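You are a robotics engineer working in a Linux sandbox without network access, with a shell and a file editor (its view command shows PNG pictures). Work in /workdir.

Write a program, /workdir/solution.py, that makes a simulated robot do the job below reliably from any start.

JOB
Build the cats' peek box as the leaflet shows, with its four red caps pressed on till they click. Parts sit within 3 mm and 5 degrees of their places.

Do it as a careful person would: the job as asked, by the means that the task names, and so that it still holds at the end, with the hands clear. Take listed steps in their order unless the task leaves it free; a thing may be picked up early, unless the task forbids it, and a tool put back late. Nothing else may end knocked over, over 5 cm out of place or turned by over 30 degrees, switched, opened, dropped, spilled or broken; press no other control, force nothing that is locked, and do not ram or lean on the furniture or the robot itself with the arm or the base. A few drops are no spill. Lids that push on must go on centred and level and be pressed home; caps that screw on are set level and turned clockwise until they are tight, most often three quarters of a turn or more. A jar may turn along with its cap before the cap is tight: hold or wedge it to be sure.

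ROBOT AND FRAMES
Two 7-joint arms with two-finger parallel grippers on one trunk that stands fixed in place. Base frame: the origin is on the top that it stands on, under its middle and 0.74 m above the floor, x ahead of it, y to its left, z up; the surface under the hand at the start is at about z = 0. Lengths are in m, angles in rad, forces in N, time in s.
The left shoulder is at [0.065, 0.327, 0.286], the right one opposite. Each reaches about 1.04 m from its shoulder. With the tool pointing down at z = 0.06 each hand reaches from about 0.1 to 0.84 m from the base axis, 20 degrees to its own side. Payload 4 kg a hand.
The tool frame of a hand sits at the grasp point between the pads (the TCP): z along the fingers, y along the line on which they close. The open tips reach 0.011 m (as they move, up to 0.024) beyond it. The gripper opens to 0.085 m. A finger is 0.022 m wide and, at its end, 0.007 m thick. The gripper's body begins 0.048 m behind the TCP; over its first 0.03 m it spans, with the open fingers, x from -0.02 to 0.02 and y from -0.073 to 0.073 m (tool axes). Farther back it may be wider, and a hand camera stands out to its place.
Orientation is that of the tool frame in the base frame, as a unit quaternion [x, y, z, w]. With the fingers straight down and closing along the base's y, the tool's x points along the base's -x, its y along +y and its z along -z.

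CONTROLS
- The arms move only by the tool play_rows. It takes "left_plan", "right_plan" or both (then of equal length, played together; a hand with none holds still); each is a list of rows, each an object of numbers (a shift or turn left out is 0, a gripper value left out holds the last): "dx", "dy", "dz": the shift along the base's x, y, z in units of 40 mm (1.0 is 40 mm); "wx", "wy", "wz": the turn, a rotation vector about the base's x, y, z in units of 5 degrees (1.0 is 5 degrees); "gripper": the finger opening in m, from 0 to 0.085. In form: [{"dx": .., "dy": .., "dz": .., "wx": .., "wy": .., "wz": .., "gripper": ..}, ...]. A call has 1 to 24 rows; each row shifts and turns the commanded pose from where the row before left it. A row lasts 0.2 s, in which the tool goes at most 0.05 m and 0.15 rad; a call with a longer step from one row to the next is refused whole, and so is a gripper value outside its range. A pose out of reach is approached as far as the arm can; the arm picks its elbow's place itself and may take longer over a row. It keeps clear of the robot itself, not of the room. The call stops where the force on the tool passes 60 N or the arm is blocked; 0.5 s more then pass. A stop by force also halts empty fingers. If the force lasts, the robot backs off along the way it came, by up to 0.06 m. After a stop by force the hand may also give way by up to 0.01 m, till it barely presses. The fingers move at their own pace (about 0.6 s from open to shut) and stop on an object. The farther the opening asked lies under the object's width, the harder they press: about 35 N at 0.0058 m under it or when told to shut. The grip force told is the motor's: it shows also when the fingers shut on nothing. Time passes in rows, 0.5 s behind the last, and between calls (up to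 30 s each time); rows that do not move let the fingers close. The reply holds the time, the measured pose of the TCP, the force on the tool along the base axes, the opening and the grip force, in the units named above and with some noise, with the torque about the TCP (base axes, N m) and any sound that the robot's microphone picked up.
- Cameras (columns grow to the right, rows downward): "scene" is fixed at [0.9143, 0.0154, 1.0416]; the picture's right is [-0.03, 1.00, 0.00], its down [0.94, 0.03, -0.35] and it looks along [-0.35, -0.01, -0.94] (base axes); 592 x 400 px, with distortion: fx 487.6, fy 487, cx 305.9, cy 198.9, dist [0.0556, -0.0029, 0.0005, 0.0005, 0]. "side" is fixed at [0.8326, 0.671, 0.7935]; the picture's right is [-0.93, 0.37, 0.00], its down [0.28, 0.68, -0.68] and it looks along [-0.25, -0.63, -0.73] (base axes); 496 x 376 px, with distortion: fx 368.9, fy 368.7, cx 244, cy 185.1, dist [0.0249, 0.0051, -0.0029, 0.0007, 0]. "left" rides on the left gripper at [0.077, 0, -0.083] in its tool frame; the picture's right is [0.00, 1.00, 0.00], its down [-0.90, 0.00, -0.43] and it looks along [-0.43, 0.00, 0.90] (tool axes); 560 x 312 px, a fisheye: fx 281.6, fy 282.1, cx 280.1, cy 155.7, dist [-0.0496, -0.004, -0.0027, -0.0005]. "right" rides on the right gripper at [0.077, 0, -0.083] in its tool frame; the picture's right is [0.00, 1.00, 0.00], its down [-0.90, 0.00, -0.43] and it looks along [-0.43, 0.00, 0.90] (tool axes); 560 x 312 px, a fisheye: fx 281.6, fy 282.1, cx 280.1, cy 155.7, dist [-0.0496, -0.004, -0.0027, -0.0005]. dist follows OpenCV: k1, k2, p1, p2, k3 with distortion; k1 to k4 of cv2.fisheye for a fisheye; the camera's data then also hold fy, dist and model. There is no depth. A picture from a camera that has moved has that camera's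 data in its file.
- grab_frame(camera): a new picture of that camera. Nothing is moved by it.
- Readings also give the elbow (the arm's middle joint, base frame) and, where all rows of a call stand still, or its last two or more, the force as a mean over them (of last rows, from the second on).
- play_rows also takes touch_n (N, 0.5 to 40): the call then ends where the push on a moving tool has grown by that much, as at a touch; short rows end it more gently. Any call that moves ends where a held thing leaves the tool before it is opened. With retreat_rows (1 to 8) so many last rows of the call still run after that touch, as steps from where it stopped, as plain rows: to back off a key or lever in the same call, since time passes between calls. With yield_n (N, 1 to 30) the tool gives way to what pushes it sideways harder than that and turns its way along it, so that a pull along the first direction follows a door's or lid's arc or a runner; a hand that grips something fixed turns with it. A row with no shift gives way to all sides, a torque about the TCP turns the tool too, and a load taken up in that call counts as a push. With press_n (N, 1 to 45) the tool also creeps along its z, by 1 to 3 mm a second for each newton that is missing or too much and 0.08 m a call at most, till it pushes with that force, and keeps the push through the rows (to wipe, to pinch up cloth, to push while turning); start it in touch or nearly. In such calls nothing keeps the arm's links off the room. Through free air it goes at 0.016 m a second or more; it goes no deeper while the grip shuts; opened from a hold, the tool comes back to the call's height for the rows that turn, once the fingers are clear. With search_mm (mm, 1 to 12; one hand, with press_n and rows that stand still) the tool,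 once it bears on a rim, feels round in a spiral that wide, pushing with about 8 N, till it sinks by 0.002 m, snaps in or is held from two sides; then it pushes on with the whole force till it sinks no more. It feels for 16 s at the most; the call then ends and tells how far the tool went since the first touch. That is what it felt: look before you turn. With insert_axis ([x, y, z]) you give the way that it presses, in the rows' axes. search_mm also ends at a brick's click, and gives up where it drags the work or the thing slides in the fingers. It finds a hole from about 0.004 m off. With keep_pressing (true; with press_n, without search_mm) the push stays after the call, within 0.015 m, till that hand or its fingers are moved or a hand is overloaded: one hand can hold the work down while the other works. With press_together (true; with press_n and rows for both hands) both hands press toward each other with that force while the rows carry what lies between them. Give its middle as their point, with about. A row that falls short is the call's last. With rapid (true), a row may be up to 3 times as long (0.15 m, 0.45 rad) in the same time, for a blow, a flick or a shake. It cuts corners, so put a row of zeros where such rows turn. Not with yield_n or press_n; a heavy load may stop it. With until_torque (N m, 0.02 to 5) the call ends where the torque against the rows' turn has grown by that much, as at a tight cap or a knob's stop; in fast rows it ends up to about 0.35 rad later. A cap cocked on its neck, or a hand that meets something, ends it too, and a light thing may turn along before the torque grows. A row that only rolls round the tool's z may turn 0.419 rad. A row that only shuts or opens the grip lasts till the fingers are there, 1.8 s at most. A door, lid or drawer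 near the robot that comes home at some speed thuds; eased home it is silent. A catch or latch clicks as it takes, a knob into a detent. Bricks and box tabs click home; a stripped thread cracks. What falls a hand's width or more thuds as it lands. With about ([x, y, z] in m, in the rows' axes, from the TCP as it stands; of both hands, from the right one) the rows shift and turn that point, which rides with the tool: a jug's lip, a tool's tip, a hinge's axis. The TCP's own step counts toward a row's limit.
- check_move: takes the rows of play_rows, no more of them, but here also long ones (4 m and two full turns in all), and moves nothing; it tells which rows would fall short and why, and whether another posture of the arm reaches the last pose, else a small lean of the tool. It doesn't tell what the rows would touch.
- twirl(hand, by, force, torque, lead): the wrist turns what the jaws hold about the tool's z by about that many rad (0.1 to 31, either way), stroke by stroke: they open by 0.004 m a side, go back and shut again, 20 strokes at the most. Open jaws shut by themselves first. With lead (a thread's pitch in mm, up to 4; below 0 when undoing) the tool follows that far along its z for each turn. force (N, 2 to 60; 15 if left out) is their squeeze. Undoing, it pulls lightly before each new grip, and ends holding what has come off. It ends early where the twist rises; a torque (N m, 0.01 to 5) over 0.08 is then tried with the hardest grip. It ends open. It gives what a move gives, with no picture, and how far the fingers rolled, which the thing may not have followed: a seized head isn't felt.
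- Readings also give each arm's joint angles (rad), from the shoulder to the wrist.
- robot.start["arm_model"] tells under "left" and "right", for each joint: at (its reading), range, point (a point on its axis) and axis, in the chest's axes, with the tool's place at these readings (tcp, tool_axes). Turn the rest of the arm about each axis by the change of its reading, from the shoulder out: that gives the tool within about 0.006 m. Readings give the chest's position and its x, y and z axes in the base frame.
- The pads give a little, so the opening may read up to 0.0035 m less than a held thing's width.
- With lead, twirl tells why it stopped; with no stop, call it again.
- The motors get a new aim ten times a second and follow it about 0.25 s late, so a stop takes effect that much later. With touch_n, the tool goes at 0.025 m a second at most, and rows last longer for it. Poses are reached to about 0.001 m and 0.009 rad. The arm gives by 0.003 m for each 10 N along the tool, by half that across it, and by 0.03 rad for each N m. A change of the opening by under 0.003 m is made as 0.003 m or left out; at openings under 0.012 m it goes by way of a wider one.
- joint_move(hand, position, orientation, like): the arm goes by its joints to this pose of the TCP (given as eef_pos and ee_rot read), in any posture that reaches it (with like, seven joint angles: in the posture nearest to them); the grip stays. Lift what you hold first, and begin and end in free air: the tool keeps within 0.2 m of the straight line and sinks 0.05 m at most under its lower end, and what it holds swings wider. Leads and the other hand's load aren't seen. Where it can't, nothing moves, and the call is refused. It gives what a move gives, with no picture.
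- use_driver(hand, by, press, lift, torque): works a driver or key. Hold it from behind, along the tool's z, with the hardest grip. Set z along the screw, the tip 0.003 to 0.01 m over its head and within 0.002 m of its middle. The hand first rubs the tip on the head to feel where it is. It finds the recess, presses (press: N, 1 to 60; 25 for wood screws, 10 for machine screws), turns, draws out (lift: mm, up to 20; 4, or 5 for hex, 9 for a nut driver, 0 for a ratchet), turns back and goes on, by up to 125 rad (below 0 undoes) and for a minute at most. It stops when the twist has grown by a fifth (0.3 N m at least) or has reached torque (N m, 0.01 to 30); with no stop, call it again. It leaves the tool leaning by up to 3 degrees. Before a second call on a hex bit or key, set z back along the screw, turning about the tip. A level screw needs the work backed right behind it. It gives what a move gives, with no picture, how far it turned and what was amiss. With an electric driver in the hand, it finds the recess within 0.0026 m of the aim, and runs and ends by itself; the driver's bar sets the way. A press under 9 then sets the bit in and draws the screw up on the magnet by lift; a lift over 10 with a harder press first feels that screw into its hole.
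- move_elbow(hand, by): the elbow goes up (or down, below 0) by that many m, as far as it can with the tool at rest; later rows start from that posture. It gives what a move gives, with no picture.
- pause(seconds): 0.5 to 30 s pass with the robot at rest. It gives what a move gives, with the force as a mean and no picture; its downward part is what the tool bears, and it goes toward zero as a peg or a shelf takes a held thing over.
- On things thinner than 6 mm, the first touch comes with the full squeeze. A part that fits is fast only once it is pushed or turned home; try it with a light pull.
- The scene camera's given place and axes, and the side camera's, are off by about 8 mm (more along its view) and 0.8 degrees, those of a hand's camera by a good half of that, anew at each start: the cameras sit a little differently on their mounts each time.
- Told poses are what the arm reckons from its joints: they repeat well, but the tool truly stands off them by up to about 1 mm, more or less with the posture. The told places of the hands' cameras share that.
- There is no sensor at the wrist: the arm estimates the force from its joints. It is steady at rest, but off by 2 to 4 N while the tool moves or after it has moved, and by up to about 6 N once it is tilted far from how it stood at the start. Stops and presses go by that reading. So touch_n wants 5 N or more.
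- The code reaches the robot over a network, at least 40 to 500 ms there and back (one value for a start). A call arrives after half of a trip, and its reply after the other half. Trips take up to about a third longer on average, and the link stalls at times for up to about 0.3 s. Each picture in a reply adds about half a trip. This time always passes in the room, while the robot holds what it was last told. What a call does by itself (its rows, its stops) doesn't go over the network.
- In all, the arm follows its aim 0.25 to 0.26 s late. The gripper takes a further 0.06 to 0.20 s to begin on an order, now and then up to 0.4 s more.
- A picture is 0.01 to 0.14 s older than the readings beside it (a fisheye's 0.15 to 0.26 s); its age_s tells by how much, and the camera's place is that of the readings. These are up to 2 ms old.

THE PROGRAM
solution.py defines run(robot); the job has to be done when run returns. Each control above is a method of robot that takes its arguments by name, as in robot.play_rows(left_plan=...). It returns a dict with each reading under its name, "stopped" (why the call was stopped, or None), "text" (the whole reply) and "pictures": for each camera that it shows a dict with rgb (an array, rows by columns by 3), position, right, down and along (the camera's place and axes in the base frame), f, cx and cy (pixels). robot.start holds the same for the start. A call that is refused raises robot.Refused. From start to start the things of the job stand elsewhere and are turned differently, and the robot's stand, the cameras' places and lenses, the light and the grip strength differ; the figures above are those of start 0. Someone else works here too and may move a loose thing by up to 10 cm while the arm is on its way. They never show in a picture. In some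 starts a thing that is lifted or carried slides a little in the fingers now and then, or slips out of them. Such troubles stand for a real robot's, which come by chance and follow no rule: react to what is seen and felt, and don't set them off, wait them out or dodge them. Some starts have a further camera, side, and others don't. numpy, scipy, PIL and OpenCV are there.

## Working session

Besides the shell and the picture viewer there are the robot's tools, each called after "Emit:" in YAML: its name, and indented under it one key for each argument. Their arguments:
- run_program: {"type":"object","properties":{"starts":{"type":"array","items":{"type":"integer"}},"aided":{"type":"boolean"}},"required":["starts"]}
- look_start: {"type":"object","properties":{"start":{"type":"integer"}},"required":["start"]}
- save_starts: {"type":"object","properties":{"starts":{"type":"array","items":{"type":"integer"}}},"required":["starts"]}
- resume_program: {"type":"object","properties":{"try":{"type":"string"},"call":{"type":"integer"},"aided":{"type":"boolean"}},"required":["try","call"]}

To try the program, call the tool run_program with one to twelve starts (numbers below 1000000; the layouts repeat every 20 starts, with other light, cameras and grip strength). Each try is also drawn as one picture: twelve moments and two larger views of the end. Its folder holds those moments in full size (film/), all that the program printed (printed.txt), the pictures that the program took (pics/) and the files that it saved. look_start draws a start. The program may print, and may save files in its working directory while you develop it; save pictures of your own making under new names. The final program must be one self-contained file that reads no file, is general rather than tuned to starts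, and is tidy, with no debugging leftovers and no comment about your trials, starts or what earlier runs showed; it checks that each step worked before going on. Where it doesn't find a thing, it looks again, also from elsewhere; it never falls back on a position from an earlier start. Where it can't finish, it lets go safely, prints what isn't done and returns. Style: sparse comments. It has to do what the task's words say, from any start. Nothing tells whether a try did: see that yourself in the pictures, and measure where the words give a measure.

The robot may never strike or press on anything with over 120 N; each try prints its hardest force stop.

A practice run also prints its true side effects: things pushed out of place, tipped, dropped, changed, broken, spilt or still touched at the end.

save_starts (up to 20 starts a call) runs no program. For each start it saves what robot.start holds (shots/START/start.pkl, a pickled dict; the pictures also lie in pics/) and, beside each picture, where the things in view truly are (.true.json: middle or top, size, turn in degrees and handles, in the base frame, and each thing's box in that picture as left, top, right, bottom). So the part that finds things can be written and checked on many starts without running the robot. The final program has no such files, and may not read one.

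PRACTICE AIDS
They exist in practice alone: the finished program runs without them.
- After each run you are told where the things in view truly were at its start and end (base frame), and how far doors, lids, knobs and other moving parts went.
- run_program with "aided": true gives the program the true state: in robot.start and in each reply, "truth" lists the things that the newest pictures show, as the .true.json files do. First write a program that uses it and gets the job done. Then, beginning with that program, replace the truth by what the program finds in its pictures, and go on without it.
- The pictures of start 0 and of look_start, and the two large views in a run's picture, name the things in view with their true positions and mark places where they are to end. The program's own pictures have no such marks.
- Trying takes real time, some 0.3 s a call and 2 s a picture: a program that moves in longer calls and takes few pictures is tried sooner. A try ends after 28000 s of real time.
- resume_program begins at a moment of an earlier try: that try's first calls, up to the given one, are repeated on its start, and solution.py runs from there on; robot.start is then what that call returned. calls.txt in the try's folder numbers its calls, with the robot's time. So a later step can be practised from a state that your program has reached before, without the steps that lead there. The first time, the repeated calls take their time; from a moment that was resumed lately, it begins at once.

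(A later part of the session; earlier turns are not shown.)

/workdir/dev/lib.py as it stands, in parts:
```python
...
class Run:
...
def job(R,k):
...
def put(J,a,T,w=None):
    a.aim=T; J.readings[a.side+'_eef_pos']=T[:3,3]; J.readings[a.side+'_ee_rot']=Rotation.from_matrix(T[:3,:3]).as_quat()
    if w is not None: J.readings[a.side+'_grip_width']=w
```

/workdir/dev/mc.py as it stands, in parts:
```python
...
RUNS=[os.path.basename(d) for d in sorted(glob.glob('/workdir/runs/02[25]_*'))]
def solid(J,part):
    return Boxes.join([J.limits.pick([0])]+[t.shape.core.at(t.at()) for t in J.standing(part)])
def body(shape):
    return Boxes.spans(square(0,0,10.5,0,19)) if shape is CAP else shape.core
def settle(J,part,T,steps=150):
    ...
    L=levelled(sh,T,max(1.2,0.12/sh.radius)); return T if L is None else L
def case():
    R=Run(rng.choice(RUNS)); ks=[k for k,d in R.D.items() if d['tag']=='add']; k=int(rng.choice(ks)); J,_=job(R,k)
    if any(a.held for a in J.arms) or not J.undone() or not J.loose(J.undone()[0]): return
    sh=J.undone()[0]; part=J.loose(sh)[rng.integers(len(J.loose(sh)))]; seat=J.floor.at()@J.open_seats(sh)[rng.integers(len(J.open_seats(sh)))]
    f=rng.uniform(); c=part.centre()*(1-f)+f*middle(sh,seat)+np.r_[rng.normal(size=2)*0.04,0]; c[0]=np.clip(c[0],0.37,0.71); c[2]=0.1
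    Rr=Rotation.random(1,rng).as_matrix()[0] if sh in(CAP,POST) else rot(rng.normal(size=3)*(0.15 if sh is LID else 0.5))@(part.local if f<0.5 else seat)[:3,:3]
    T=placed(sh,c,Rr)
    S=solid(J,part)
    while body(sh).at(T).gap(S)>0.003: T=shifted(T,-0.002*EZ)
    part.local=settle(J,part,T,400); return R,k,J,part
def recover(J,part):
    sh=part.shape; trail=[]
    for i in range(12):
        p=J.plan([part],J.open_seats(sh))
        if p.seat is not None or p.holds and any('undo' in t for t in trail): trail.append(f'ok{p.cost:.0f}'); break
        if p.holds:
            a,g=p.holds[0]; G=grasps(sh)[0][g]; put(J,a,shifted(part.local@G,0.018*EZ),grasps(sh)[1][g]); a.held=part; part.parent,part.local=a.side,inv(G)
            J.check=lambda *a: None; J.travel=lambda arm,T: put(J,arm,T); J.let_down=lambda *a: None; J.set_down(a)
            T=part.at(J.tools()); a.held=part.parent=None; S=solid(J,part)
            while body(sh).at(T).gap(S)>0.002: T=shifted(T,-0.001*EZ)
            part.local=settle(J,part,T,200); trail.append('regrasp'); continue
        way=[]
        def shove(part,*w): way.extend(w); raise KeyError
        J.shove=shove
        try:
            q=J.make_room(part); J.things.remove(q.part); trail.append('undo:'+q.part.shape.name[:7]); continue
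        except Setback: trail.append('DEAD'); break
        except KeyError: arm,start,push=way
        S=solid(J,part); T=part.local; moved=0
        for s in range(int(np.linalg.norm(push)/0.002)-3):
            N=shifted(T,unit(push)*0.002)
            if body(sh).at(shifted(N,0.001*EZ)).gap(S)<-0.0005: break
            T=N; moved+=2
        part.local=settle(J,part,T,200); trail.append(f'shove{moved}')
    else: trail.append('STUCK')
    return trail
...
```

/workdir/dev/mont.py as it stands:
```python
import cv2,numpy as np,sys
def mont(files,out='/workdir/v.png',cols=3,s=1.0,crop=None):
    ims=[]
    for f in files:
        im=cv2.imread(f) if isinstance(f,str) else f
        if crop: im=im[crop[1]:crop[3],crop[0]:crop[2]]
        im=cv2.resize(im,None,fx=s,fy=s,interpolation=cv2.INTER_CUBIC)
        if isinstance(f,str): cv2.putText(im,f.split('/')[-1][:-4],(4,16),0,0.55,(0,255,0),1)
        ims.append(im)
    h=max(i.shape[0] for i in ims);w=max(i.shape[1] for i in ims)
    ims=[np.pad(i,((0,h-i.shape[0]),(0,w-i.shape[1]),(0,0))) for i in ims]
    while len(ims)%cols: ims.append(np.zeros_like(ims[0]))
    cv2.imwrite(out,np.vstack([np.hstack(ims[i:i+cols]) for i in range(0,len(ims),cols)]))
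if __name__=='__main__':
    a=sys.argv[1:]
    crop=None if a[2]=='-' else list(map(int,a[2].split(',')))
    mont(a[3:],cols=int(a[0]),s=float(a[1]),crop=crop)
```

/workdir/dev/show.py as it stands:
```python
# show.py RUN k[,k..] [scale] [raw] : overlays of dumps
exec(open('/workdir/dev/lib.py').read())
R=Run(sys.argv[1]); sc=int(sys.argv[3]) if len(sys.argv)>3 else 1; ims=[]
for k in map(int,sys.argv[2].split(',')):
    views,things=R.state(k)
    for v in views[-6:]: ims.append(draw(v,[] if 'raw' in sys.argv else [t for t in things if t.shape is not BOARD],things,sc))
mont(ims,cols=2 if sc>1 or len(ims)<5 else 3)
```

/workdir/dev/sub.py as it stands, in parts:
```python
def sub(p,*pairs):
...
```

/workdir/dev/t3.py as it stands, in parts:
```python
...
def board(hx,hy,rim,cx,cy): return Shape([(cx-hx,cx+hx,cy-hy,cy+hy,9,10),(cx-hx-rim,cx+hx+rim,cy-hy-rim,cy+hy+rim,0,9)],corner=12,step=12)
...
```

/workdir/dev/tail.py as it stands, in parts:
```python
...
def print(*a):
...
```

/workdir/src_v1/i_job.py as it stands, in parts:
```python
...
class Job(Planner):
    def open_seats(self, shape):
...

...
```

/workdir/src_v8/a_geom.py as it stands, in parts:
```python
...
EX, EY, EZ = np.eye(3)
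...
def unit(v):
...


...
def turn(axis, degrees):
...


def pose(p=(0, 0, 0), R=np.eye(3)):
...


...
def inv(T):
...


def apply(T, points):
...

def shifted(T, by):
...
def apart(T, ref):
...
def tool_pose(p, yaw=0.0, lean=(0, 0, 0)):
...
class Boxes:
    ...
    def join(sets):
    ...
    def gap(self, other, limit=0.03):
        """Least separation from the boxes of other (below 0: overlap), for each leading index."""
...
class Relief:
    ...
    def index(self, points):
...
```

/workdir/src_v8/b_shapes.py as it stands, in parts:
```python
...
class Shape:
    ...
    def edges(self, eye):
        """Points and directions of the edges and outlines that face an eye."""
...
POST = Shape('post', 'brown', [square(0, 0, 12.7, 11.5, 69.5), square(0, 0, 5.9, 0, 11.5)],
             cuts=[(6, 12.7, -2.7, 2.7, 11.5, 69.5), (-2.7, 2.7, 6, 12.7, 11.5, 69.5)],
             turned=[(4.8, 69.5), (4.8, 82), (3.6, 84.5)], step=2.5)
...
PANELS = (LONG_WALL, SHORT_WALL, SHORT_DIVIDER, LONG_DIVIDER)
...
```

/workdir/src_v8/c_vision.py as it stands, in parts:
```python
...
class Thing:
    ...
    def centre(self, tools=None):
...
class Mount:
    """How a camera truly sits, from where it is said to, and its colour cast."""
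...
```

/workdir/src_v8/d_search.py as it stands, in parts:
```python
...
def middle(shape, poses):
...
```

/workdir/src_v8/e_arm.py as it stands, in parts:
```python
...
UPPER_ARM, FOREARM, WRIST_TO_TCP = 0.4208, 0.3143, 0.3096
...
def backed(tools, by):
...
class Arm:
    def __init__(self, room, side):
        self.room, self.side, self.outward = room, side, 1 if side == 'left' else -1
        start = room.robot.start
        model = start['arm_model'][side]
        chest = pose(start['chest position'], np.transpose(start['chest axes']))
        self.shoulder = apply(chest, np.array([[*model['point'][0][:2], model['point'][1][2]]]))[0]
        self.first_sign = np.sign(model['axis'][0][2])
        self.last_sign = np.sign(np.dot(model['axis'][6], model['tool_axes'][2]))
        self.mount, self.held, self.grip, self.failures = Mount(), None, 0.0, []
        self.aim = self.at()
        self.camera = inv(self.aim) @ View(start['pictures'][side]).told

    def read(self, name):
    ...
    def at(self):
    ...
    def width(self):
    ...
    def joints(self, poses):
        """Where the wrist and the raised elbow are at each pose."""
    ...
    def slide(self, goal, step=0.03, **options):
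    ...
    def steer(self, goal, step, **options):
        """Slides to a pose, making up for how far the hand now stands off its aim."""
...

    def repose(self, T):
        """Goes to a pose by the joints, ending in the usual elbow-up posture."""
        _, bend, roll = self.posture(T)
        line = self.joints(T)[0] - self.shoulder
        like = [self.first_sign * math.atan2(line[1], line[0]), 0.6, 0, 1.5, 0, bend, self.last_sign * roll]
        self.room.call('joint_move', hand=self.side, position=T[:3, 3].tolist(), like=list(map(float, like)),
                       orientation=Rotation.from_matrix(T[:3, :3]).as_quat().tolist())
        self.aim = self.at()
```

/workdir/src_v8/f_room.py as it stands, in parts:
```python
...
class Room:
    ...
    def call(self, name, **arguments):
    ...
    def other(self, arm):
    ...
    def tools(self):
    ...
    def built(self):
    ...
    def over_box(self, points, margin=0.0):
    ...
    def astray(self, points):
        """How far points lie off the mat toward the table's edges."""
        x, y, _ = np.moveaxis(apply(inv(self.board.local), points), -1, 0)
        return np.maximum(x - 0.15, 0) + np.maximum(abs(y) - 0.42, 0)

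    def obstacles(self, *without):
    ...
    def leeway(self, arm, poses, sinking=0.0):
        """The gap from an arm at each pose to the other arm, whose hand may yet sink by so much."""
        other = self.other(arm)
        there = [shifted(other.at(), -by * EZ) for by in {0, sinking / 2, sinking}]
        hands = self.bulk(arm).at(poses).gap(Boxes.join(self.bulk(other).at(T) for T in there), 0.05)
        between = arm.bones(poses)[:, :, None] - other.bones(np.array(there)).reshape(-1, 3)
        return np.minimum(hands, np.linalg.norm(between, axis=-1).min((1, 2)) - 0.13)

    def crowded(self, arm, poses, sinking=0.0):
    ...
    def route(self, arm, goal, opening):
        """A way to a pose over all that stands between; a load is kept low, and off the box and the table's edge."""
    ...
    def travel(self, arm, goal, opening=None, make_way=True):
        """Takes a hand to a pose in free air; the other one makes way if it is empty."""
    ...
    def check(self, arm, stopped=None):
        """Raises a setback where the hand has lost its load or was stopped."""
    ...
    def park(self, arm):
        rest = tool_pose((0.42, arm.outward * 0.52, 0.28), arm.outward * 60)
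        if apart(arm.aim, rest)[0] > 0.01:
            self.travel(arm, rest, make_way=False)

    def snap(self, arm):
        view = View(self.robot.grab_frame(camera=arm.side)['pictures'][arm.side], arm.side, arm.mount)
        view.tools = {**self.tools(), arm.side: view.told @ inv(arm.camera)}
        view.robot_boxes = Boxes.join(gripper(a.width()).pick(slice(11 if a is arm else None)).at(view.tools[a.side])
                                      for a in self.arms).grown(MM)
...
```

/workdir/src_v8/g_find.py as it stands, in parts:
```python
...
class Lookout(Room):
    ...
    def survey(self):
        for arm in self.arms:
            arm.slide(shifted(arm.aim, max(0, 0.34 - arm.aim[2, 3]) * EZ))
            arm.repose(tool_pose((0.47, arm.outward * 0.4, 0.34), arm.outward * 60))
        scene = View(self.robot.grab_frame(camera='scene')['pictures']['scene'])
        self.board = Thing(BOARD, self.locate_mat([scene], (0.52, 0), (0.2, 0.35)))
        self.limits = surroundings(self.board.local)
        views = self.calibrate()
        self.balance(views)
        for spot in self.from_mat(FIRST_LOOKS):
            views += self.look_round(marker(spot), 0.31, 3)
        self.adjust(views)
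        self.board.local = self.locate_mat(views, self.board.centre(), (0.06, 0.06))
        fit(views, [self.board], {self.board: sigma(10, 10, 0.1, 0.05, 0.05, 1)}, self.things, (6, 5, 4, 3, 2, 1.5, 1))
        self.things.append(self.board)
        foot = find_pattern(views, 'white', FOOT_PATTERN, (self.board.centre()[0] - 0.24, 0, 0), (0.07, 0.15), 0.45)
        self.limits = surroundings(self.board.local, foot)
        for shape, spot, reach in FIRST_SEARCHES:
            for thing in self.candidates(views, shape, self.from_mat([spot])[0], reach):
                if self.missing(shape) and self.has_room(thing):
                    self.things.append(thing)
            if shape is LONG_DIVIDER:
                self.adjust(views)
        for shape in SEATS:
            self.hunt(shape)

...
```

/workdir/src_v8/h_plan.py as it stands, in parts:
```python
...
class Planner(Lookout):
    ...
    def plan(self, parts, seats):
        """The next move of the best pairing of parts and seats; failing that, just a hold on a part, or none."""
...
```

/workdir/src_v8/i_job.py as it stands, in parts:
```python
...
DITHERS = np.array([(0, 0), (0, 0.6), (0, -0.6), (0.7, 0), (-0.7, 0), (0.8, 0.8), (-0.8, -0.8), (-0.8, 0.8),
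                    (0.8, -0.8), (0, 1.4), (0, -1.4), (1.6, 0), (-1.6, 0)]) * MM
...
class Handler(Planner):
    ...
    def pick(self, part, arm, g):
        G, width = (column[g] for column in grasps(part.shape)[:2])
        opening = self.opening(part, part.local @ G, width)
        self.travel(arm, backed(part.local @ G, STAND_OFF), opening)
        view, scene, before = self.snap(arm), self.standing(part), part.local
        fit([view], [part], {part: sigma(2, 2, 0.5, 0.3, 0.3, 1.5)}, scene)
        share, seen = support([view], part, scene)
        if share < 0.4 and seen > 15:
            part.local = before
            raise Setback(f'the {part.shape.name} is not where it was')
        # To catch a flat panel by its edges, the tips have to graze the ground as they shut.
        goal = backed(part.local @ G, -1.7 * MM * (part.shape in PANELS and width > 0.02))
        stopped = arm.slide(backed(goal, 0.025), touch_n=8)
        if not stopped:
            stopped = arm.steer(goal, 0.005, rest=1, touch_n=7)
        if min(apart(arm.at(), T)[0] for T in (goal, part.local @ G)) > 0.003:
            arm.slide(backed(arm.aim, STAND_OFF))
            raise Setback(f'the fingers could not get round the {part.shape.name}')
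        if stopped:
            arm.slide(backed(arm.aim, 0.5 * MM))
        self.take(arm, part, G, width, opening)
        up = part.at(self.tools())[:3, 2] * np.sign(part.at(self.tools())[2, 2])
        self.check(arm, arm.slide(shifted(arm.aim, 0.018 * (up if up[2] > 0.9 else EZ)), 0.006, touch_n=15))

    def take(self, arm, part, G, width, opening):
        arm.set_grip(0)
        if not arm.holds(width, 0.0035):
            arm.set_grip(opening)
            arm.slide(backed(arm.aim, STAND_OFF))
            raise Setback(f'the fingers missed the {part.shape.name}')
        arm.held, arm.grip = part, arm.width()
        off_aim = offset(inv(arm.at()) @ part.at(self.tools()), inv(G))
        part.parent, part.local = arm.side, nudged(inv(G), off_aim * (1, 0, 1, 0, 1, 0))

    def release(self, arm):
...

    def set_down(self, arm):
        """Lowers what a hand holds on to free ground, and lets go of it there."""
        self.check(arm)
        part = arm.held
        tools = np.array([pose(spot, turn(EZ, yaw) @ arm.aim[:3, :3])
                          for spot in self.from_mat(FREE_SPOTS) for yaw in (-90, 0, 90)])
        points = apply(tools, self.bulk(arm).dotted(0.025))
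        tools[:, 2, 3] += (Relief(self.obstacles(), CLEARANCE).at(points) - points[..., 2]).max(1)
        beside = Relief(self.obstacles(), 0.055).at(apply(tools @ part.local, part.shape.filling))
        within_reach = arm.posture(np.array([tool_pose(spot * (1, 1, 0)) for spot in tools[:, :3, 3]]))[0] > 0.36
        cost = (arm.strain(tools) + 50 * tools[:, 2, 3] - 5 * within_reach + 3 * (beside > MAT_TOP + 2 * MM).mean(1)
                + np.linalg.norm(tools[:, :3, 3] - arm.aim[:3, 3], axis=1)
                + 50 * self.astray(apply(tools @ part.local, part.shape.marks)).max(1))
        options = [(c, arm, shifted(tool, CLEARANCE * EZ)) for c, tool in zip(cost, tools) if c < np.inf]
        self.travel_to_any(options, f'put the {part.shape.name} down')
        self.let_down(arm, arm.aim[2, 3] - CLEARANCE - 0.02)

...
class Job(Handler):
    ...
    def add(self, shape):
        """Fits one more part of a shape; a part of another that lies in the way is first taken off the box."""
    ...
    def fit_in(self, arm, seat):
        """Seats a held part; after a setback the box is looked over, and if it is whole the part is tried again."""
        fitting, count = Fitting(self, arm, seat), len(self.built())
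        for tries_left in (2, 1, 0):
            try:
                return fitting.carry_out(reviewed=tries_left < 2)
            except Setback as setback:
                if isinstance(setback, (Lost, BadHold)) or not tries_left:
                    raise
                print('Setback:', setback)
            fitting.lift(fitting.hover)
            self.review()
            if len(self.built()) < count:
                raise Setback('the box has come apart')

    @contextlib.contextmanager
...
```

```bash
cd /workdir && grep -l "leant" runs/*/log.txt; grep -h "leant" runs/*/log.txt | cut -c1-130 | head -20; cat > dev/elb.py <<'EOF'
exec(open('/workdir/dev/lib.py').read())
def swivel(r,side):
    sh=np.array([0.065,0.327*(1 if side=='left' else -1),0.286]); T=pose(r[side+'_eef_pos'],Rotation.from_quat(r[side+'_ee_rot']).as_matrix())
    w=backed(T,WRIST_TO_TCP)[:3,3]; l=unit(w-sh); e=np.array(r[side+'_elbow'])-sh; e=e-l*(e@l); up=unit(EZ-l*l[2]); out=np.cross(up,l)
    return math.degrees(math.atan2(e@out,e@up))
if __name__=='__main__' and len(sys.argv)>1:
  for name in sorted(sum((glob.glob(f'/workdir/runs/{p}*') for p in sys.argv[1:]),[])):
    R=Run(name.split('/')[-1]); out=[]
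    for side in ('left','right'):
        rows=[(n,r[side+'_elbow'],swivel(r,side)) for n,(nm,r) in R.R.items() if side+'_elbow' in r and n>4]
        lo=min(rows,key=lambda x:x[1][2]); sw=max(rows,key=lambda x:abs(x[2])); bk=min(rows,key=lambda x:x[1][0])
        out.append(f'{side[0]} low {lo[0]}:{np.round(lo[1],2)} back {bk[0]}:{np.round(bk[1],2)} swivel {sw[0]}:{sw[2]:.0f}')
    print(name.split('/')[-1],*out)
EOF
python dev/elb.py 037 038; python - <<'EOF'
exec(open('/workdir/dev/elb.py').read())
R=Run('038_start350')
for n in range(184,222):
    if n in R.R and 'right_elbow' in R.R[n][1]:
        r=R.R[n][1]; print(n,R.R[n][0],r['right_eef_pos'],r['right_elbow'],round(swivel(r,'right')),r['right_joint angles'])
EOF
```

```text
runs/015_start221/log.txt
runs/038_start350/log.txt
[531 1009]     play_rows the left wrist leant on something, up to 26 N
[534 1014]     play_rows the left wrist leant on something, up to 26 N
[536 1017]     play_rows the left wrist leant on something, up to 70 N hardest press of base, trunk or arm so far: 69 N stops so f
[539 1020]     play_rows the left wrist leant on something, up to 66 N hardest press of base, trunk or arm so far: 69 N stops so f
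[542 1023]     play_rows the left wrist leant on something, up to 67 N hardest press of base, trunk or arm so far: 69 N stops so f
[543 1024]     play_rows the left wrist leant on something, up to 70 N hardest press of base, trunk or arm so far: 70 N stops so f
[546 1026]     play_rows the left wrist leant on something, up to 60 N hardest press of base, trunk or arm so far: 70 N stops so f
[547 1028]     play_rows the left wrist leant on something, up to 106 N hardest press of base, trunk or arm so far: 105 N stops so
[550 1030]     play_rows the left wrist leant on something, up to 52 N hardest press of base, trunk or arm so far: 105 N stops so 
[551 1031]     play_rows the left wrist leant on something, up to 67 N hardest press of base, trunk or arm so far: 105 N stops so 
[554 1034]     play_rows the left wrist leant on something, up to 50 N hardest press of base, trunk or arm so far: 105 N stops so 
[555 1035]     play_rows the left wrist leant on something, up to 69 N hardest press of base, trunk or arm so far: 105 N stops so 
[558 1038]     play_rows the left wrist leant on something, up to 50 N hardest press of base, trunk or arm so far: 105 N stops so 
[559 1039]     play_rows the left wrist leant on something, up to 67 N hardest press of base, trunk or arm so far: 105 N stops so 
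[562 1041]     play_rows the left wrist leant on something, up to 50 N hardest press of base, trunk or arm so far: 105 N stops so 
[563 1042]     play_rows the left wrist leant on something, up to 69 N hardest press of base, trunk or arm so far: 105 N stops so 
[566 1045]     play_rows the left wrist leant on something, up to 43 N hardest press of base, trunk or arm so far: 105 N stops so 
[567 1046]     play_rows the left wrist leant on something, up to 87 N hardest press of base, trunk or arm so far: 105 N stops so 
[570 1049]     play_rows the left wrist leant on something, up to 50 N hardest press of base, trunk or arm so far: 105 N stops so 
[571 1050]     play_rows the left wrist leant on something, up to 90 N hardest press of base, trunk or arm so far: 105 N stops so 
037_start340 l low 619:[0.42 0.22 0.48] back 697:[0.02 0.28 0.7 ] swivel 601:34 r low 687:[ 0.39 -0.15  0.47] back 656:[ 0.1  -0.37  0.7 ] swivel 529:-46
037_start341 l low 762:[0.41 0.16 0.46] back 663:[0.07 0.33 0.71] swivel 492:-51 r low 299:[ 0.34 -0.64  0.33] back 794:[ 0.12 -0.62  0.58] swivel 363:-89
037_start342 l low 795:[0.43 0.24 0.47] back 846:[0.06 0.15 0.67] swivel 893:-35 r low 141:[ 0.45 -0.26  0.43] back 420:[-0.03 -0.17  0.66] swivel 422:29
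037_start343 l low 766:[0.45 0.36 0.43] back 599:[0.1  0.32 0.7 ] swivel 583:-35 r low 170:[ 0.42 -0.22  0.48] back 312:[ 0.12 -0.48  0.67] swivel 239:-51
037_start344 l low 335:[0.35 0.1  0.47] back 687:[0.13 0.31 0.7 ] swivel 663:-38 r low 652:[ 0.36 -0.62  0.34] back 741:[ 0.11 -0.37  0.7 ] swivel 341:-79
037_start345 l low 723:[0.37 0.11 0.46] back 695:[0.12 0.28 0.7 ] swivel 329:-42 r low 314:[ 0.45 -0.48  0.33] back 660:[ 0.09 -0.45  0.69] swivel 315:-67
037_start346 l low 726:[0.43 0.23 0.47] back 188:[0.15 0.39 0.69] swivel 382:-46 r low 306:[ 0.42 -0.41  0.49] back 469:[ 0.09 -0.39  0.7 ] swivel 284:-54
037_start347 l low 472:[0.41 0.17 0.46] back 619:[-0.07  0.38  0.68] swivel 479:34 r low 684:[ 0.38 -0.15  0.49] back 102:[ 0.1  -0.32  0.71] swivel 139:-52
037_start348 l low 853:[0.37 0.13 0.48] back 260:[0.08 0.33 0.71] swivel 516:-40 r low 768:[0.15 0.05 0.43] back 567:[ 0.01 -0.1   0.63] swivel 761:65
037_start349 l low 688:[0.19 0.72 0.37] back 621:[-0.07  0.37  0.68] swivel 706:61 r low 692:[ 0.46 -0.25  0.38] back 372:[-0.06 -0.3   0.69] swivel 372:23
038_start350 l low 332:[ 0.15 -0.06  0.41] back 442:[0.08 0.32 0.71] swivel 855:-54 r low 213:[0.09 0.08 0.36] back 882:[-0.01 -0.28  0.7 ] swivel 213:98
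038_start351 l low 713:[0.38 0.13 0.47] back 635:[0.12 0.38 0.7 ] swivel 454:35 r low 599:[ 0.4  -0.16  0.46] back 396:[-0.01 -0.27  0.7 ] swivel 294:-35
038_start352 l low 805:[0.39 0.09 0.38] back 379:[0.1  0.   0.55] swivel 446:-63 r low 819:[ 0.46 -0.23  0.35] back 694:[ 0.02 -0.32  0.7 ] swivel 818:-52
038_start353 l low 1023:[ 0.08 -0.05  0.47] back 713:[-0.01 -0.01  0.52] swivel 1027:73 r low 814:[-0.3  -0.28  0.5 ] back 814:[-0.3  -0.28  0.5 ] swivel 811:113
038_start354 l low 335:[0.45 0.41 0.42] back 773:[0.11 0.27 0.7 ] swivel 576:-52 r low 141:[ 0.44 -0.29  0.45] back 922:[-0.08 -0.4   0.68] swivel 374:39
038_start355 l low 756:[0.3  0.03 0.46] back 729:[-0.22  0.16  0.55] swivel 746:-57 r low 715:[ 0.31 -0.01  0.42] back 349:[-0.12 -0.22  0.65] swivel 714:66
038_start356 l low 602:[0.46 0.4  0.4 ] back 502:[0.11 0.32 0.7 ] swivel 605:48 r low 285:[ 0.3  -0.05  0.49] back 1057:[ 0.07 -0.34  0.71] swivel 673:-40
038_start357 l low 760:[0.44 0.23 0.44] back 618:[0.1  0.34 0.7 ] swivel 770:37 r low 338:[ 0.31 -0.04  0.46] back 144:[ 0.04 -0.23  0.7 ] swivel 338:37
038_start358 l low 379:[0.27 0.02 0.48] back 406:[0.13 0.02 0.56] swivel 361:-50 r low 679:[ 0.39 -0.15  0.48] back 400:[ 0.11 -0.34  0.7 ] swivel 720:32
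038_start359 l low 746:[0.37 0.12 0.48] back 222:[0.15 0.38 0.7 ] swivel 492:-35 r low 587:[0.25 0.02 0.42] back 342:[-0.16 -0.29  0.64] swivel 597:75
184 play_rows [0.4195, -0.5184, 0.2793] [0.328, -0.219, 0.591] 58 [0.436, 0.745, 1.691, 1.67, 2.402, -1.581, 0.248]
186 play_rows [0.4196, -0.5184, 0.2793] [0.328, -0.219, 0.591] 58 [0.436, 0.745, 1.691, 1.67, 2.402, -1.581, 0.248]
189 play_rows [0.4195, -0.5184, 0.2793] [0.328, -0.219, 0.591] 58 [0.436, 0.745, 1.691, 1.67, 2.402, -1.581, 0.248]
190 play_rows [0.4195, -0.5184, 0.2793] [0.328, -0.219, 0.591] 58 [0.436, 0.745, 1.691, 1.67, 2.402, -1.581, 0.248]
193 play_rows [0.4195, -0.5184, 0.2793] [0.328, -0.219, 0.591] 58 [0.436, 0.745, 1.691, 1.67, 2.402, -1.581, 0.248]
196 play_rows [0.4195, -0.5184, 0.2793] [0.328, -0.219, 0.591] 58 [0.436, 0.745, 1.691, 1.67, 2.402, -1.581, 0.248]
199 play_rows [0.4195, -0.5184, 0.2793] [0.328, -0.219, 0.591] 58 [0.436, 0.745, 1.691, 1.67, 2.402, -1.581, 0.248]
202 play_rows [0.4195, -0.5185, 0.2793] [0.328, -0.219, 0.591] 58 [0.436, 0.745, 1.689, 1.672, 2.402, -1.581, 0.246]
203 play_rows [0.4196, -0.5184, 0.2793] [0.328, -0.219, 0.591] 58 [0.436, 0.745, 1.689, 1.67, 2.402, -1.581, 0.246]
206 play_rows [0.4195, -0.5184, 0.2793] [0.328, -0.219, 0.591] 58 [0.436, 0.745, 1.689, 1.67, 2.402, -1.581, 0.246]
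209 play_rows [0.4195, -0.5184, 0.2793] [0.328, -0.219, 0.591] 58 [0.436, 0.744, 1.689, 1.67, 2.402, -1.581, 0.246]
210 play_rows [0.4196, -0.5184, 0.2793] [0.328, -0.219, 0.591] 58 [0.436, 0.744, 1.689, 1.67, 2.402, -1.58, 0.246]
212 play_rows [0.4604, 0.0063, 0.1557] [0.096, 0.0801, 0.3749] 95 [1.515, 1.342, 1.892, 1.688, 1.792, -1.634, -1.251]
213 play_rows [0.4695, 0.1023, 0.1461] [0.086, 0.085, 0.355] 98 [1.541, 1.393, 1.866, 1.449, 1.716, -1.611, -1.618]
215 play_rows [0.4816, 0.116, 0.1924] [0.1821, 0.0459, 0.4321] 83 [1.288, 1.201, 1.634, 1.016, 1.859, -1.81, -1.272]
218 play_rows [0.4815, 0.1164, 0.2504] [0.1931, 0.0181, 0.482] 75 [1.236, 1.072, 1.508, 0.871, 2.002, -1.84, -1.368]
219 joint_move [0.4848, 0.001, 0.25] [0.2291, -0.2441, 0.661] -4 [0.497, 0.469, -0.079, 1.47, -0.185, 1.035, -2.227]
220 play_rows [0.4853, 0.0006, 0.1752] [0.2561, -0.2312, 0.6447] -4 [0.494, 0.552, -0.08, 1.597, -0.206, 0.831, -2.176]
```

```bash
cd /workdir && cat > dev/elb2.py <<'EOF'
import sys; args=sys.argv[1:]; sys.argv=sys.argv[:1]
exec(open('/workdir/dev/elb.py').read())
for name in sorted(sum((glob.glob(f'/workdir/runs/{p}*') for p in args),[])):
    R=Run(name.split('/')[-1]); out=[]
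    for side in ('left','right'):
        rows=[(n,nm,r,swivel(r,side)) for n,(nm,r) in sorted(R.R.items()) if side+'_elbow' in r and n>4]
        for a,b in zip(rows,rows[1:]):
            ja,jb=a[2][side+'_joint angles'],b[2][side+'_joint angles']
            if ja[5]*jb[5]<0: out.append(f'{side[0]}{b[0]}{b[1][0]}:{ja[5]:.1f}>{jb[5]:.1f}({a[3]:.0f}>{b[3]:.0f})')
        moved=[abs(b[3]) for a,b in zip(rows,rows[1:]) if np.linalg.norm(np.array(a[2][side+'_eef_pos'])-b[2][side+'_eef_pos'])>0.04]
        out.append(f'[{side[0]} n={len(moved)} >20:{sum(m>20 for m in moved)} >30:{sum(m>30 for m in moved)} >45:{sum(m>45 for m in moved)}]')
    print(name.split('/')[-1][-3:],*out,'jm',sum(nm=='joint_move' for nm,r in R.R.values()),'me',sum(nm=='move_elbow' for nm,r in R.R.values()))
EOF
python dev/elb2.py 037 038; python - <<'EOF'
exec(open('/workdir/dev/lib.py').read())
R=Run('038_start350'); m=R.R[0][1]['arm_model']['right']; print(m['range'], m['point'], m['at'])
EOF
```

```text
340 [l n=64 >20:13 >30:4 >45:0] [r n=72 >20:15 >30:6 >45:0] jm 2 me 0
341 [l n=80 >20:23 >30:11 >45:3] r182p:0.0>-0.2(-2>-30) r208p:-0.2>0.5(-30>-23) r348p:1.2>-0.3(-59>-30) r363p:-0.0>1.6(-44>-89) [r n=78 >20:57 >30:42 >45:24] jm 2 me 0
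342 [l n=101 >20:11 >30:2 >45:0] [r n=87 >20:10 >30:0 >45:0] jm 2 me 0
343 [l n=71 >20:7 >30:1 >45:0] r136p:0.6>-0.0(-11>-10) r163p:-0.2>1.3(-42>-19) [r n=86 >20:21 >30:7 >45:3] jm 2 me 0
344 [l n=108 >20:25 >30:6 >45:0] r181p:0.1>-0.2(-2>-33) r207p:-0.2>1.4(-33>-24) r325p:1.0>-0.0(-43>-39) r338p:-0.1>0.1(-46>-44) [r n=80 >20:40 >30:27 >45:13] jm 2 me 0
345 [l n=66 >20:11 >30:3 >45:0] r137p:0.5>-0.0(-7>-11) r164p:-0.2>1.4(-47>-17) [r n=75 >20:29 >30:14 >45:5] jm 2 me 0
346 [l n=71 >20:23 >30:9 >45:0] r160p:0.3>-0.5(-34>-9) r164j:-0.8>1.6(-5>6) r284p:0.4>-0.9(-5>-54) r302p:-0.9>0.9(-54>-11) [r n=74 >20:15 >30:4 >45:1] jm 3 me 0
347 [l n=65 >20:11 >30:2 >45:0] r165p:-0.3>1.3(-52>-9) r429p:0.6>-0.4(-11>-33) r469j:-0.6>1.2(-28>-3) [r n=75 >20:12 >30:2 >45:1] jm 3 me 0
348 [l n=99 >20:22 >30:4 >45:0] r564p:1.3>-0.1(17>27) r615p:-0.1>1.2(31>11) [r n=101 >20:43 >30:33 >45:19] jm 2 me 0
349 [l n=71 >20:12 >30:8 >45:6] [r n=74 >20:7 >30:0 >45:0] jm 2 me 0
350 [l n=103 >20:61 >30:47 >45:13] r141p:0.6>-0.7(5>35) r219j:-1.8>1.0(75>-4) r594p:0.5>-0.1(16>27) r643p:-0.1>1.3(27>26) [r n=108 >20:46 >30:26 >45:21] jm 4 me 0
351 [l n=66 >20:9 >30:2 >45:0] [r n=81 >20:11 >30:2 >45:0] jm 2 me 0
352 [l n=82 >20:42 >30:27 >45:20] [r n=86 >20:16 >30:5 >45:3] jm 2 me 0
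353 [l n=155 >20:57 >30:32 >45:3] r151p:0.3>-0.7(6>4) r155p:-0.7>1.2(4>-8) [r n=181 >20:31 >30:17 >45:13] jm 52 me 0
354 [l n=93 >20:35 >30:27 >45:10] [r n=112 >20:20 >30:3 >45:0] jm 2 me 0
355 l728p:1.3>-0.1(-7>-52) l752p:-0.2>1.3(-57>-45) [l n=65 >20:15 >30:5 >45:3] [r n=98 >20:17 >30:9 >45:7] jm 2 me 0
356 [l n=165 >20:20 >30:3 >45:2] [r n=89 >20:25 >30:4 >45:0] jm 2 me 0
357 [l n=66 >20:7 >30:2 >45:0] r123p:0.6>-0.6(19>13) r144j:-1.2>0.4(-7>10) r204p:0.2>-1.4(-28>-14) r211j:-0.8>1.3(1>11) [r n=78 >20:12 >30:6 >45:0] jm 4 me 0
358 [l n=61 >20:21 >30:15 >45:5] [r n=74 >20:8 >30:2 >45:0] jm 2 me 0
359 [l n=76 >20:13 >30:3 >45:0] r384p:0.9>-0.1(48>26) r437p:-0.1>0.7(26>26) r684p:1.6>-0.6(50>27) r712p:-0.6>1.0(27>-2) [r n=78 >20:42 >30:28 >45:18] jm 2 me 0
[[-3.05433, 3.05433], [-2.19911, 2.19911], [-3.05433, 3.05433], [0.03491, 2.53073], [-3.05433, 3.05433], [-2.04204, 2.04204], [-3.05433, 3.05433]] [[0.06, -0.33, -0.1283], [0.0611, -0.3353, 0.0], [0.1371, -0.3257, 0.1961], [0.2079, -0.3049, 0.3932], [0.3655, -0.1716, 0.3636], [0.4475, -0.1063, 0.348], [0.4476, -0.106, 0.1805]] [0.20857, 0.37106, -0.46583, 1.38597, 0.16528, 1.4214, 2.46999]
```

View /workdir/runs/038_start350/film.png

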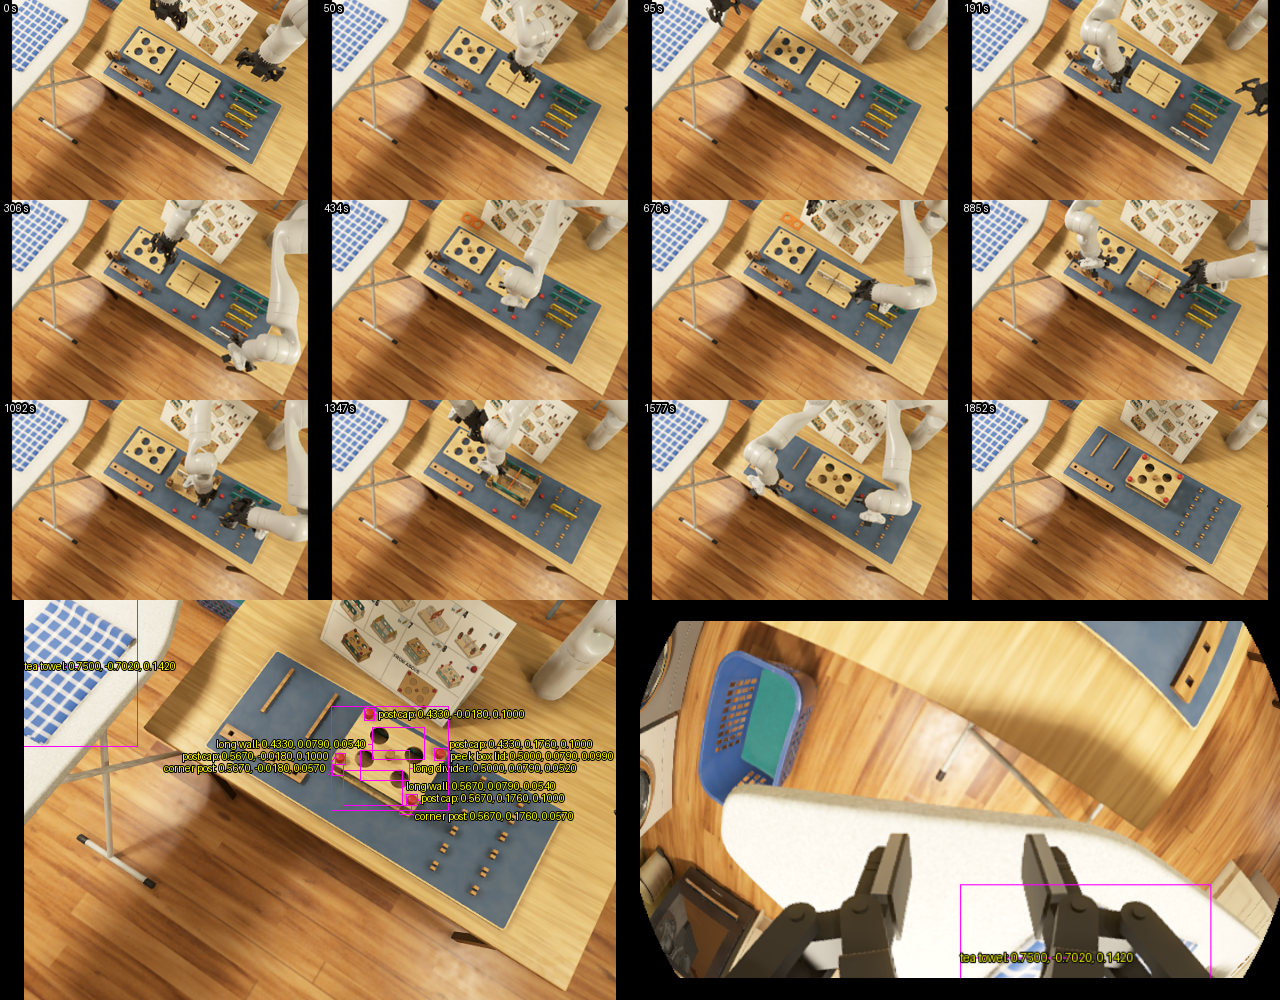

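```bash
cd /workdir && awk -F'[][ ]' '$2>=160 && $2<=177' runs/038_start350/log.txt | cut -c1-260; python dev/show.py 038_start350 27 1.2 2>&1 | tail -3
```

```text
[163 371] inspect short divider True +2 0.84 20 [605 355  10] z[0. 0. 1.] yaw-90 true[ 0.4 -0.1  0.2] yaw90.0 tilt0 #25
[163 371] PLAN short divider 0.05 [605 355  10] z[0. 0. 1.] yaw-90 seat [ 0.  0. 12.] left [-30   0  67] z[ 0.  0. -1.] yaw180 lean 0 0 cpu 0.5 #26
[168 381] take left err [ 0.11 -0.17  0.79 -0.11  0.13  0.14] true[0.2 0.5 0.1] yaw90.0 tilt0
[169 383]    width 0.0048 34.1 [-1.4, 0.5, 1.7]
[176 394] register 0.51 [ 0.1 -0.1 -0.1 -0. ]
[176 394] gauge [0.27 0.42 0.53] inhand [66.8  0.8 10.9 -0.4 44.5 -0.1] floor [ 0.2 -0.1 -0.1 -0. ] obs [-0.5  0.2  0.2] err [ 66.6  -0.4  67.5  -0.2 -44.4   0.3] #27
[176 394] PRINT Setback: the short divider is not to be made out in the hand
[176 394] == set_down  #28
    R=Run(sys.argv[1]); sc=int(sys.argv[3]) if len(sys.argv)>3 else 1; ims=[]
                           ~~~^^^^^^^^^^^^^
ValueError: invalid literal for int() with base 10: '1.2'
```

```bash
cd /workdir && python dev/show.py 038_start350 27 1 2>&1 | tail -3
```

```text
(no output)
```

View /workdir/v.png

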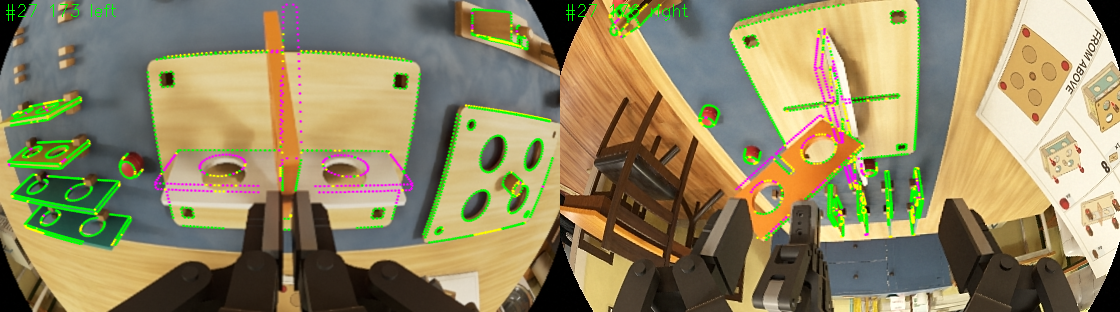

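```bash
cd /workdir && python - <<'EOF'
exec(open('dev/sub.py').read())
sub('src/e_arm.py',
("""    def repose(self, T):
""","""    def twisted(self):
        \"\"\"Whether the wrist has flipped over, which drags the elbow down.\"\"\"
        swivel, bend = self.read('joint angles')[4:6]
        return bend < 0 and abs(swivel) > math.pi / 2

    def raise_elbow(self):
        sag = self.joints(self.aim)[1][2] - self.read('elbow')[2]
        if sag > 0.025:
            with contextlib.suppress(Setback):
                self.room.call('move_elbow', hand=self.side, by=float(sag))

    def unwind(self):
        self.slide(shifted(self.aim, max(0, 0.34 - self.aim[2, 3]) * EZ))
        self.repose(tool_pose((0.47, self.outward * 0.4, 0.34), self.outward * 60))

    def repose(self, T):
"""))
sub('src/g_find.py',
("""            arm.slide(shifted(arm.aim, max(0, 0.34 - arm.aim[2, 3]) * EZ))
            arm.repose(tool_pose((0.47, arm.outward * 0.4, 0.34), arm.outward * 60))
""","""            arm.unwind()
"""))
sub('src/f_room.py',
("""        other = self.other(arm)
        path = self.route(arm, goal, opening)
        if make_way and not other.held""","""        other = self.other(arm)
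        if make_way and arm.twisted() and not arm.held:
            self.park(arm)
        arm.raise_elbow()
        path = self.route(arm, goal, opening)
        if make_way and not other.held"""),
("""            self.travel(arm, rest, make_way=False)
""","""            self.travel(arm, rest, make_way=False)
        if arm.twisted() and not arm.held:
            with contextlib.suppress(Setback):
                arm.unwind()
            self.travel(arm, rest, make_way=False)
"""),
("""        \"\"\"How far points lie off the mat toward the table's edges.\"\"\"
""","""        \"\"\"How far points lie off the mat toward the table's edges or the robot.\"\"\"
"""),
("""        return np.maximum(x - 0.15, 0) + np.maximum(abs(y) - 0.42, 0)
""","""        return abs(x - np.clip(x, -0.21, 0.15)) + np.maximum(abs(y) - 0.42, 0)
"""))
EOF
grep -n "def put" -A12 dev/lib.py; sed -n 1,30p src/a_geom.py
```

```text
81:def put(J,a,T,w=None):
82-    a.aim=T; J.readings[a.side+'_eef_pos']=T[:3,3]; J.readings[a.side+'_ee_rot']=Rotation.from_matrix(T[:3,:3]).as_quat()
83-    if w is not None: J.readings[a.side+'_grip_width']=w
"""Builds the cats' peek box: dividers, posts, walls, lid and caps, in the leaflet's order."""
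import contextlib
import functools
import itertools
import math
import re

import cv2
import numpy as np
from scipy import ndimage, optimize
from scipy.spatial.transform import Rotation

MM = 0.001
EX, EY, EZ = np.eye(3)
DOWN = np.diag([-1.0, 1.0, -1.0])


# ---------------------------------------------------------------- geometry

def unit(v):
    v = np.asarray(v, float)
    return v / (np.linalg.norm(v, axis=-1, keepdims=True) + 1e-12)


def rot(vec):
    return Rotation.from_rotvec(vec).as_matrix()


def rotvec(R):
    return Rotation.from_matrix(R).as_rotvec()
```

```bash
cd /workdir && python - <<'EOF'
exec(open('dev/sub.py').read())
sub('src/e_arm.py',
("""        self.mount, self.held, self.grip, self.failures = Mount(), None, 0.0, []
""","""        self.mount, self.held, self.origin, self.grip, self.failures = Mount(), None, None, 0.0, []
"""))
sub('src/i_job.py',
("""        up = part.at(self.tools())[:3, 2] * np.sign(part.at(self.tools())[2, 2])
""","""        arm.origin = part.at(self.tools())
        up = arm.origin[:3, 2] * np.sign(arm.origin[2, 2])
"""),
("""        arm.held, arm.grip = part, arm.width()
""","""        arm.held, arm.origin, arm.grip = part, None, arm.width()
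"""),
("""    def set_down(self, arm):
""","""    def put_back(self, arm):
        \"\"\"Lets go of a held part where the hand picked it up, if it still goes there.\"\"\"
        for aside in () if arm.origin is None else DITHERS[:3]:
            goal = arm.origin @ inv(arm.held.local) @ pose(np.r_[aside, 0])
            self.travel(arm, shifted(goal, 0.025 * EZ))
            arm.steer(goal, 0.003, rest=1, touch_n=6)
            self.check(arm)
            if apart(arm.at(), goal)[0] < 0.004:
                return self.release(arm)

    def set_down(self, arm):
"""),
("""            if len(self.built()) < count:
""","""            if len(self.built()) < count:
                self.put_back(arm)
"""))
EOF
cat > dev/sd.py <<'EOF'
# sd.py RUN... : where each shape would be set down, and whether it can be had from there
exec(open('/workdir/dev/lib.py').read())
src=open('/workdir/dev/mc.py').read(); rng=np.random.default_rng(0); exec(src[src.index('def solid'):src.index('def case')])
for name in sys.argv[1:]:
    R=Run(name); done=set(); out=[]
    for k,d in R.D.items():
        held=[n for n,T,p in d['things'] if p in('left','right')]
        if d['tag']!='gauge' or not held or held[0] in done or held[0] in('long divider',): continue
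        J,_=job(R,k); a=next(a for a in J.arms if a.held); part=a.held; sh=part.shape
        if not J.over_box(part.centre(J.tools())[None])[0]: continue
        done.add(held[0])
        J.check=lambda *a: None; J.travel=lambda arm,T: put(J,arm,T); J.let_down=lambda *a: None; J.set_down(a)
        T=part.at(J.tools()); a.held=part.parent=None; S=solid(J,part)
        while body(sh).at(T).gap(S)>0.002: T=shifted(T,-0.001*EZ)
        ends=[shifted(T@pose((0,0,0),turn(EX,s*80)),0.003*EZ) for s in(-1,1)] if sh in PANELS or sh is POST else [T]
        res=[]
        for E in ends:
            part.local=settle(J,part,E,200); p=J.plan([part],J.open_seats(sh)); res.append(f'{p.cost:.0f}' if p.seat is not None else 'HOLD' if p.holds else 'NONE')
        out.append(f'{sh.name[:7]}{a.side[0]}{np.round(apply(inv(J.board.local),middle(sh,T)[None])[0,:2]*100).astype(int)}'+'/'.join(res))
    print(name[-3:],np.round(J.board.local[:2,3],2),*out,flush=True)
EOF
nproc; ls -d runs/035_* runs/037_* | xargs -n1 basename | OMP_NUM_THREADS=1 timeout 560 xargs -P 4 -n1 python dev/sd.py
```

```text
2
330 [0.53 0.08] short dl[-20 -32]6/6 postr[-21  18]4/2 long wal[-21 -32]6/6 short wl[-21 -32]HOLD/HOLD lidr[ -8 -22]0 capl[-20 -35]1
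332 [ 0.53 -0.02] short dl[-21  -9]6/5 postr[-18  13]4/4 long wal[-18   0]NONE/5 short wl[-21 -12]HOLD/HOLD lidr[ -8 -22]0 capr[-18  10]2
333 [0.53 0.08] short dl[ 7 15]5/6 postr[  2 -27]2/4 long wal[ 4 15]6/4 short wl[ 7 15]4/5 lidr[ -8 -34]0 capr[ -6 -42]1
331 [ 0.53 -0.02] short dl[-18   4]6/6 postr[-18  -7]5/5 long wal[-18   1]4/6 short wl[-18  -7]HOLD/HOLD lidr[ -8 -22]0 capr[-18  -2]1
334 [ 0.53 -0.02] short dl[-11 -15]6/5 postr[-18  -7]5/5 long wal[ -8 -15]6/4 short wl[-15 -14]4/5 lidr[ -8 -22]0 capr[ -8 -42]1
335 [ 0.48 -0.02] short dl[-21 -29]6/7 postr[10 16]5/3 long wal[-21 -33]6/7 short wl[-21 -29]6/HOLD lidr[ -6 -22]0 capr[ -3 -42]1
336 [0.53 0.18] short dl[-11  15]5/5 postl[-20 -42]4/4 long wal[-16  -1]4/6 short wl[-16  28]4/4 lidl[ -8 -22]0 capl[-21 -42]1
337 [0.53 0.08] short dl[-18  -3]6/6 postr[-18  13]4/4 long wal[-18   1]6/6 short wl[-18  -4]HOLD/HOLD lidr[ -8 -22]0 capl[-21 -35]1
339 [0.53 0.08] short dl[-20 -38]6/5 postr[-11 -47]4/4 long wal[ -3 -15]6/4 short wl[-13  28]4/5 lidr[ -6 -22]0 capl[-21 -37]1
340 [0.53 0.08] short dl[-18  -2]6/6 postr[-18  -9]5/5 long wal[-18   0]NONE/6 short wl[-18   6]HOLD/HOLD lidr[ -8 -22]0 capl[-20 -29]1
341 [0.53 0.08] short dl[-21 -34]5/6 postr[-20  26]2/4 long wal[-21 -31]6/4 short wl[-21 -34]5/HOLD lidr[ -8 -22]0 capr[ -6 -42]1
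338 [ 0.53 -0.02] short dl[-18  16]6/6 postr[-18  16]5/7 long wal[-18  16]4/6 short wl[-18  13]HOLD/4 lidr[ -8 -22]0 capr[ -8 -42]2
343 [ 0.53 -0.02] short dl[-23 -27]5/6 postr[-11 -47]2/4 long wal[-23 -29]5/5 short wl[-21 -24]5/6 lidr[ -6 -22]0 capr[ -8 -42]1
344 [0.53 0.08] short dl[ -3 -15]4/5 postr[-20  26]2/4 long wal[ -3 -15]5/4 short wl[-13  28]4/5 lidr[ -6 -22]0 capl[-20 -40]1
345 [ 0.53 -0.02] short dl[-21 -14]6/5 postr[-18  -7]4/4 long wal[-18   1]4/6 short wl[-21 -14]HOLD/HOLD lidr[ -8 -22]0 capl[-21 -17]1
342 [0.53 0.08] short dl[-18   3]6/6 postr[-18   3]5/5 long wal[-18   0]5/6 short wl[-18   0]HOLD/HOLD lidr[ -6 -22]0 capl[-21 -34]1
348 [0.53 0.08] short dl[-21 -35]6/5 postr[-20  26]4/4 long wal[-20 -32]4/6 short wl[-20 -35]HOLD/5 lidr[ -8 -22]0 capl[-21 -37]1
346 [0.53 0.13] short dl[-18   1]6/6 postr[-18  13]4/4 long wal[-11  15]4/4 short wl[-18   1]HOLD/HOLD lidl[ -6 -22]0 capl[-21 -39]1
347 [ 0.53 -0.02] short dl[-18  11]6/4 postr[-20  31]4/4 long wal[-18  16]6/6 short wl[-18  14]HOLD/4 lidr[ -8 -30]0 capr[-20  28]1
349 [ 0.53 -0.02] short dl[-20 -27]6/5 postr[-18  -7]5/5 long wal[-21 -24]6/5 short wl[-20 -27]5/HOLD lidr[ -8 -22]0 capr[  2 -42]1
```

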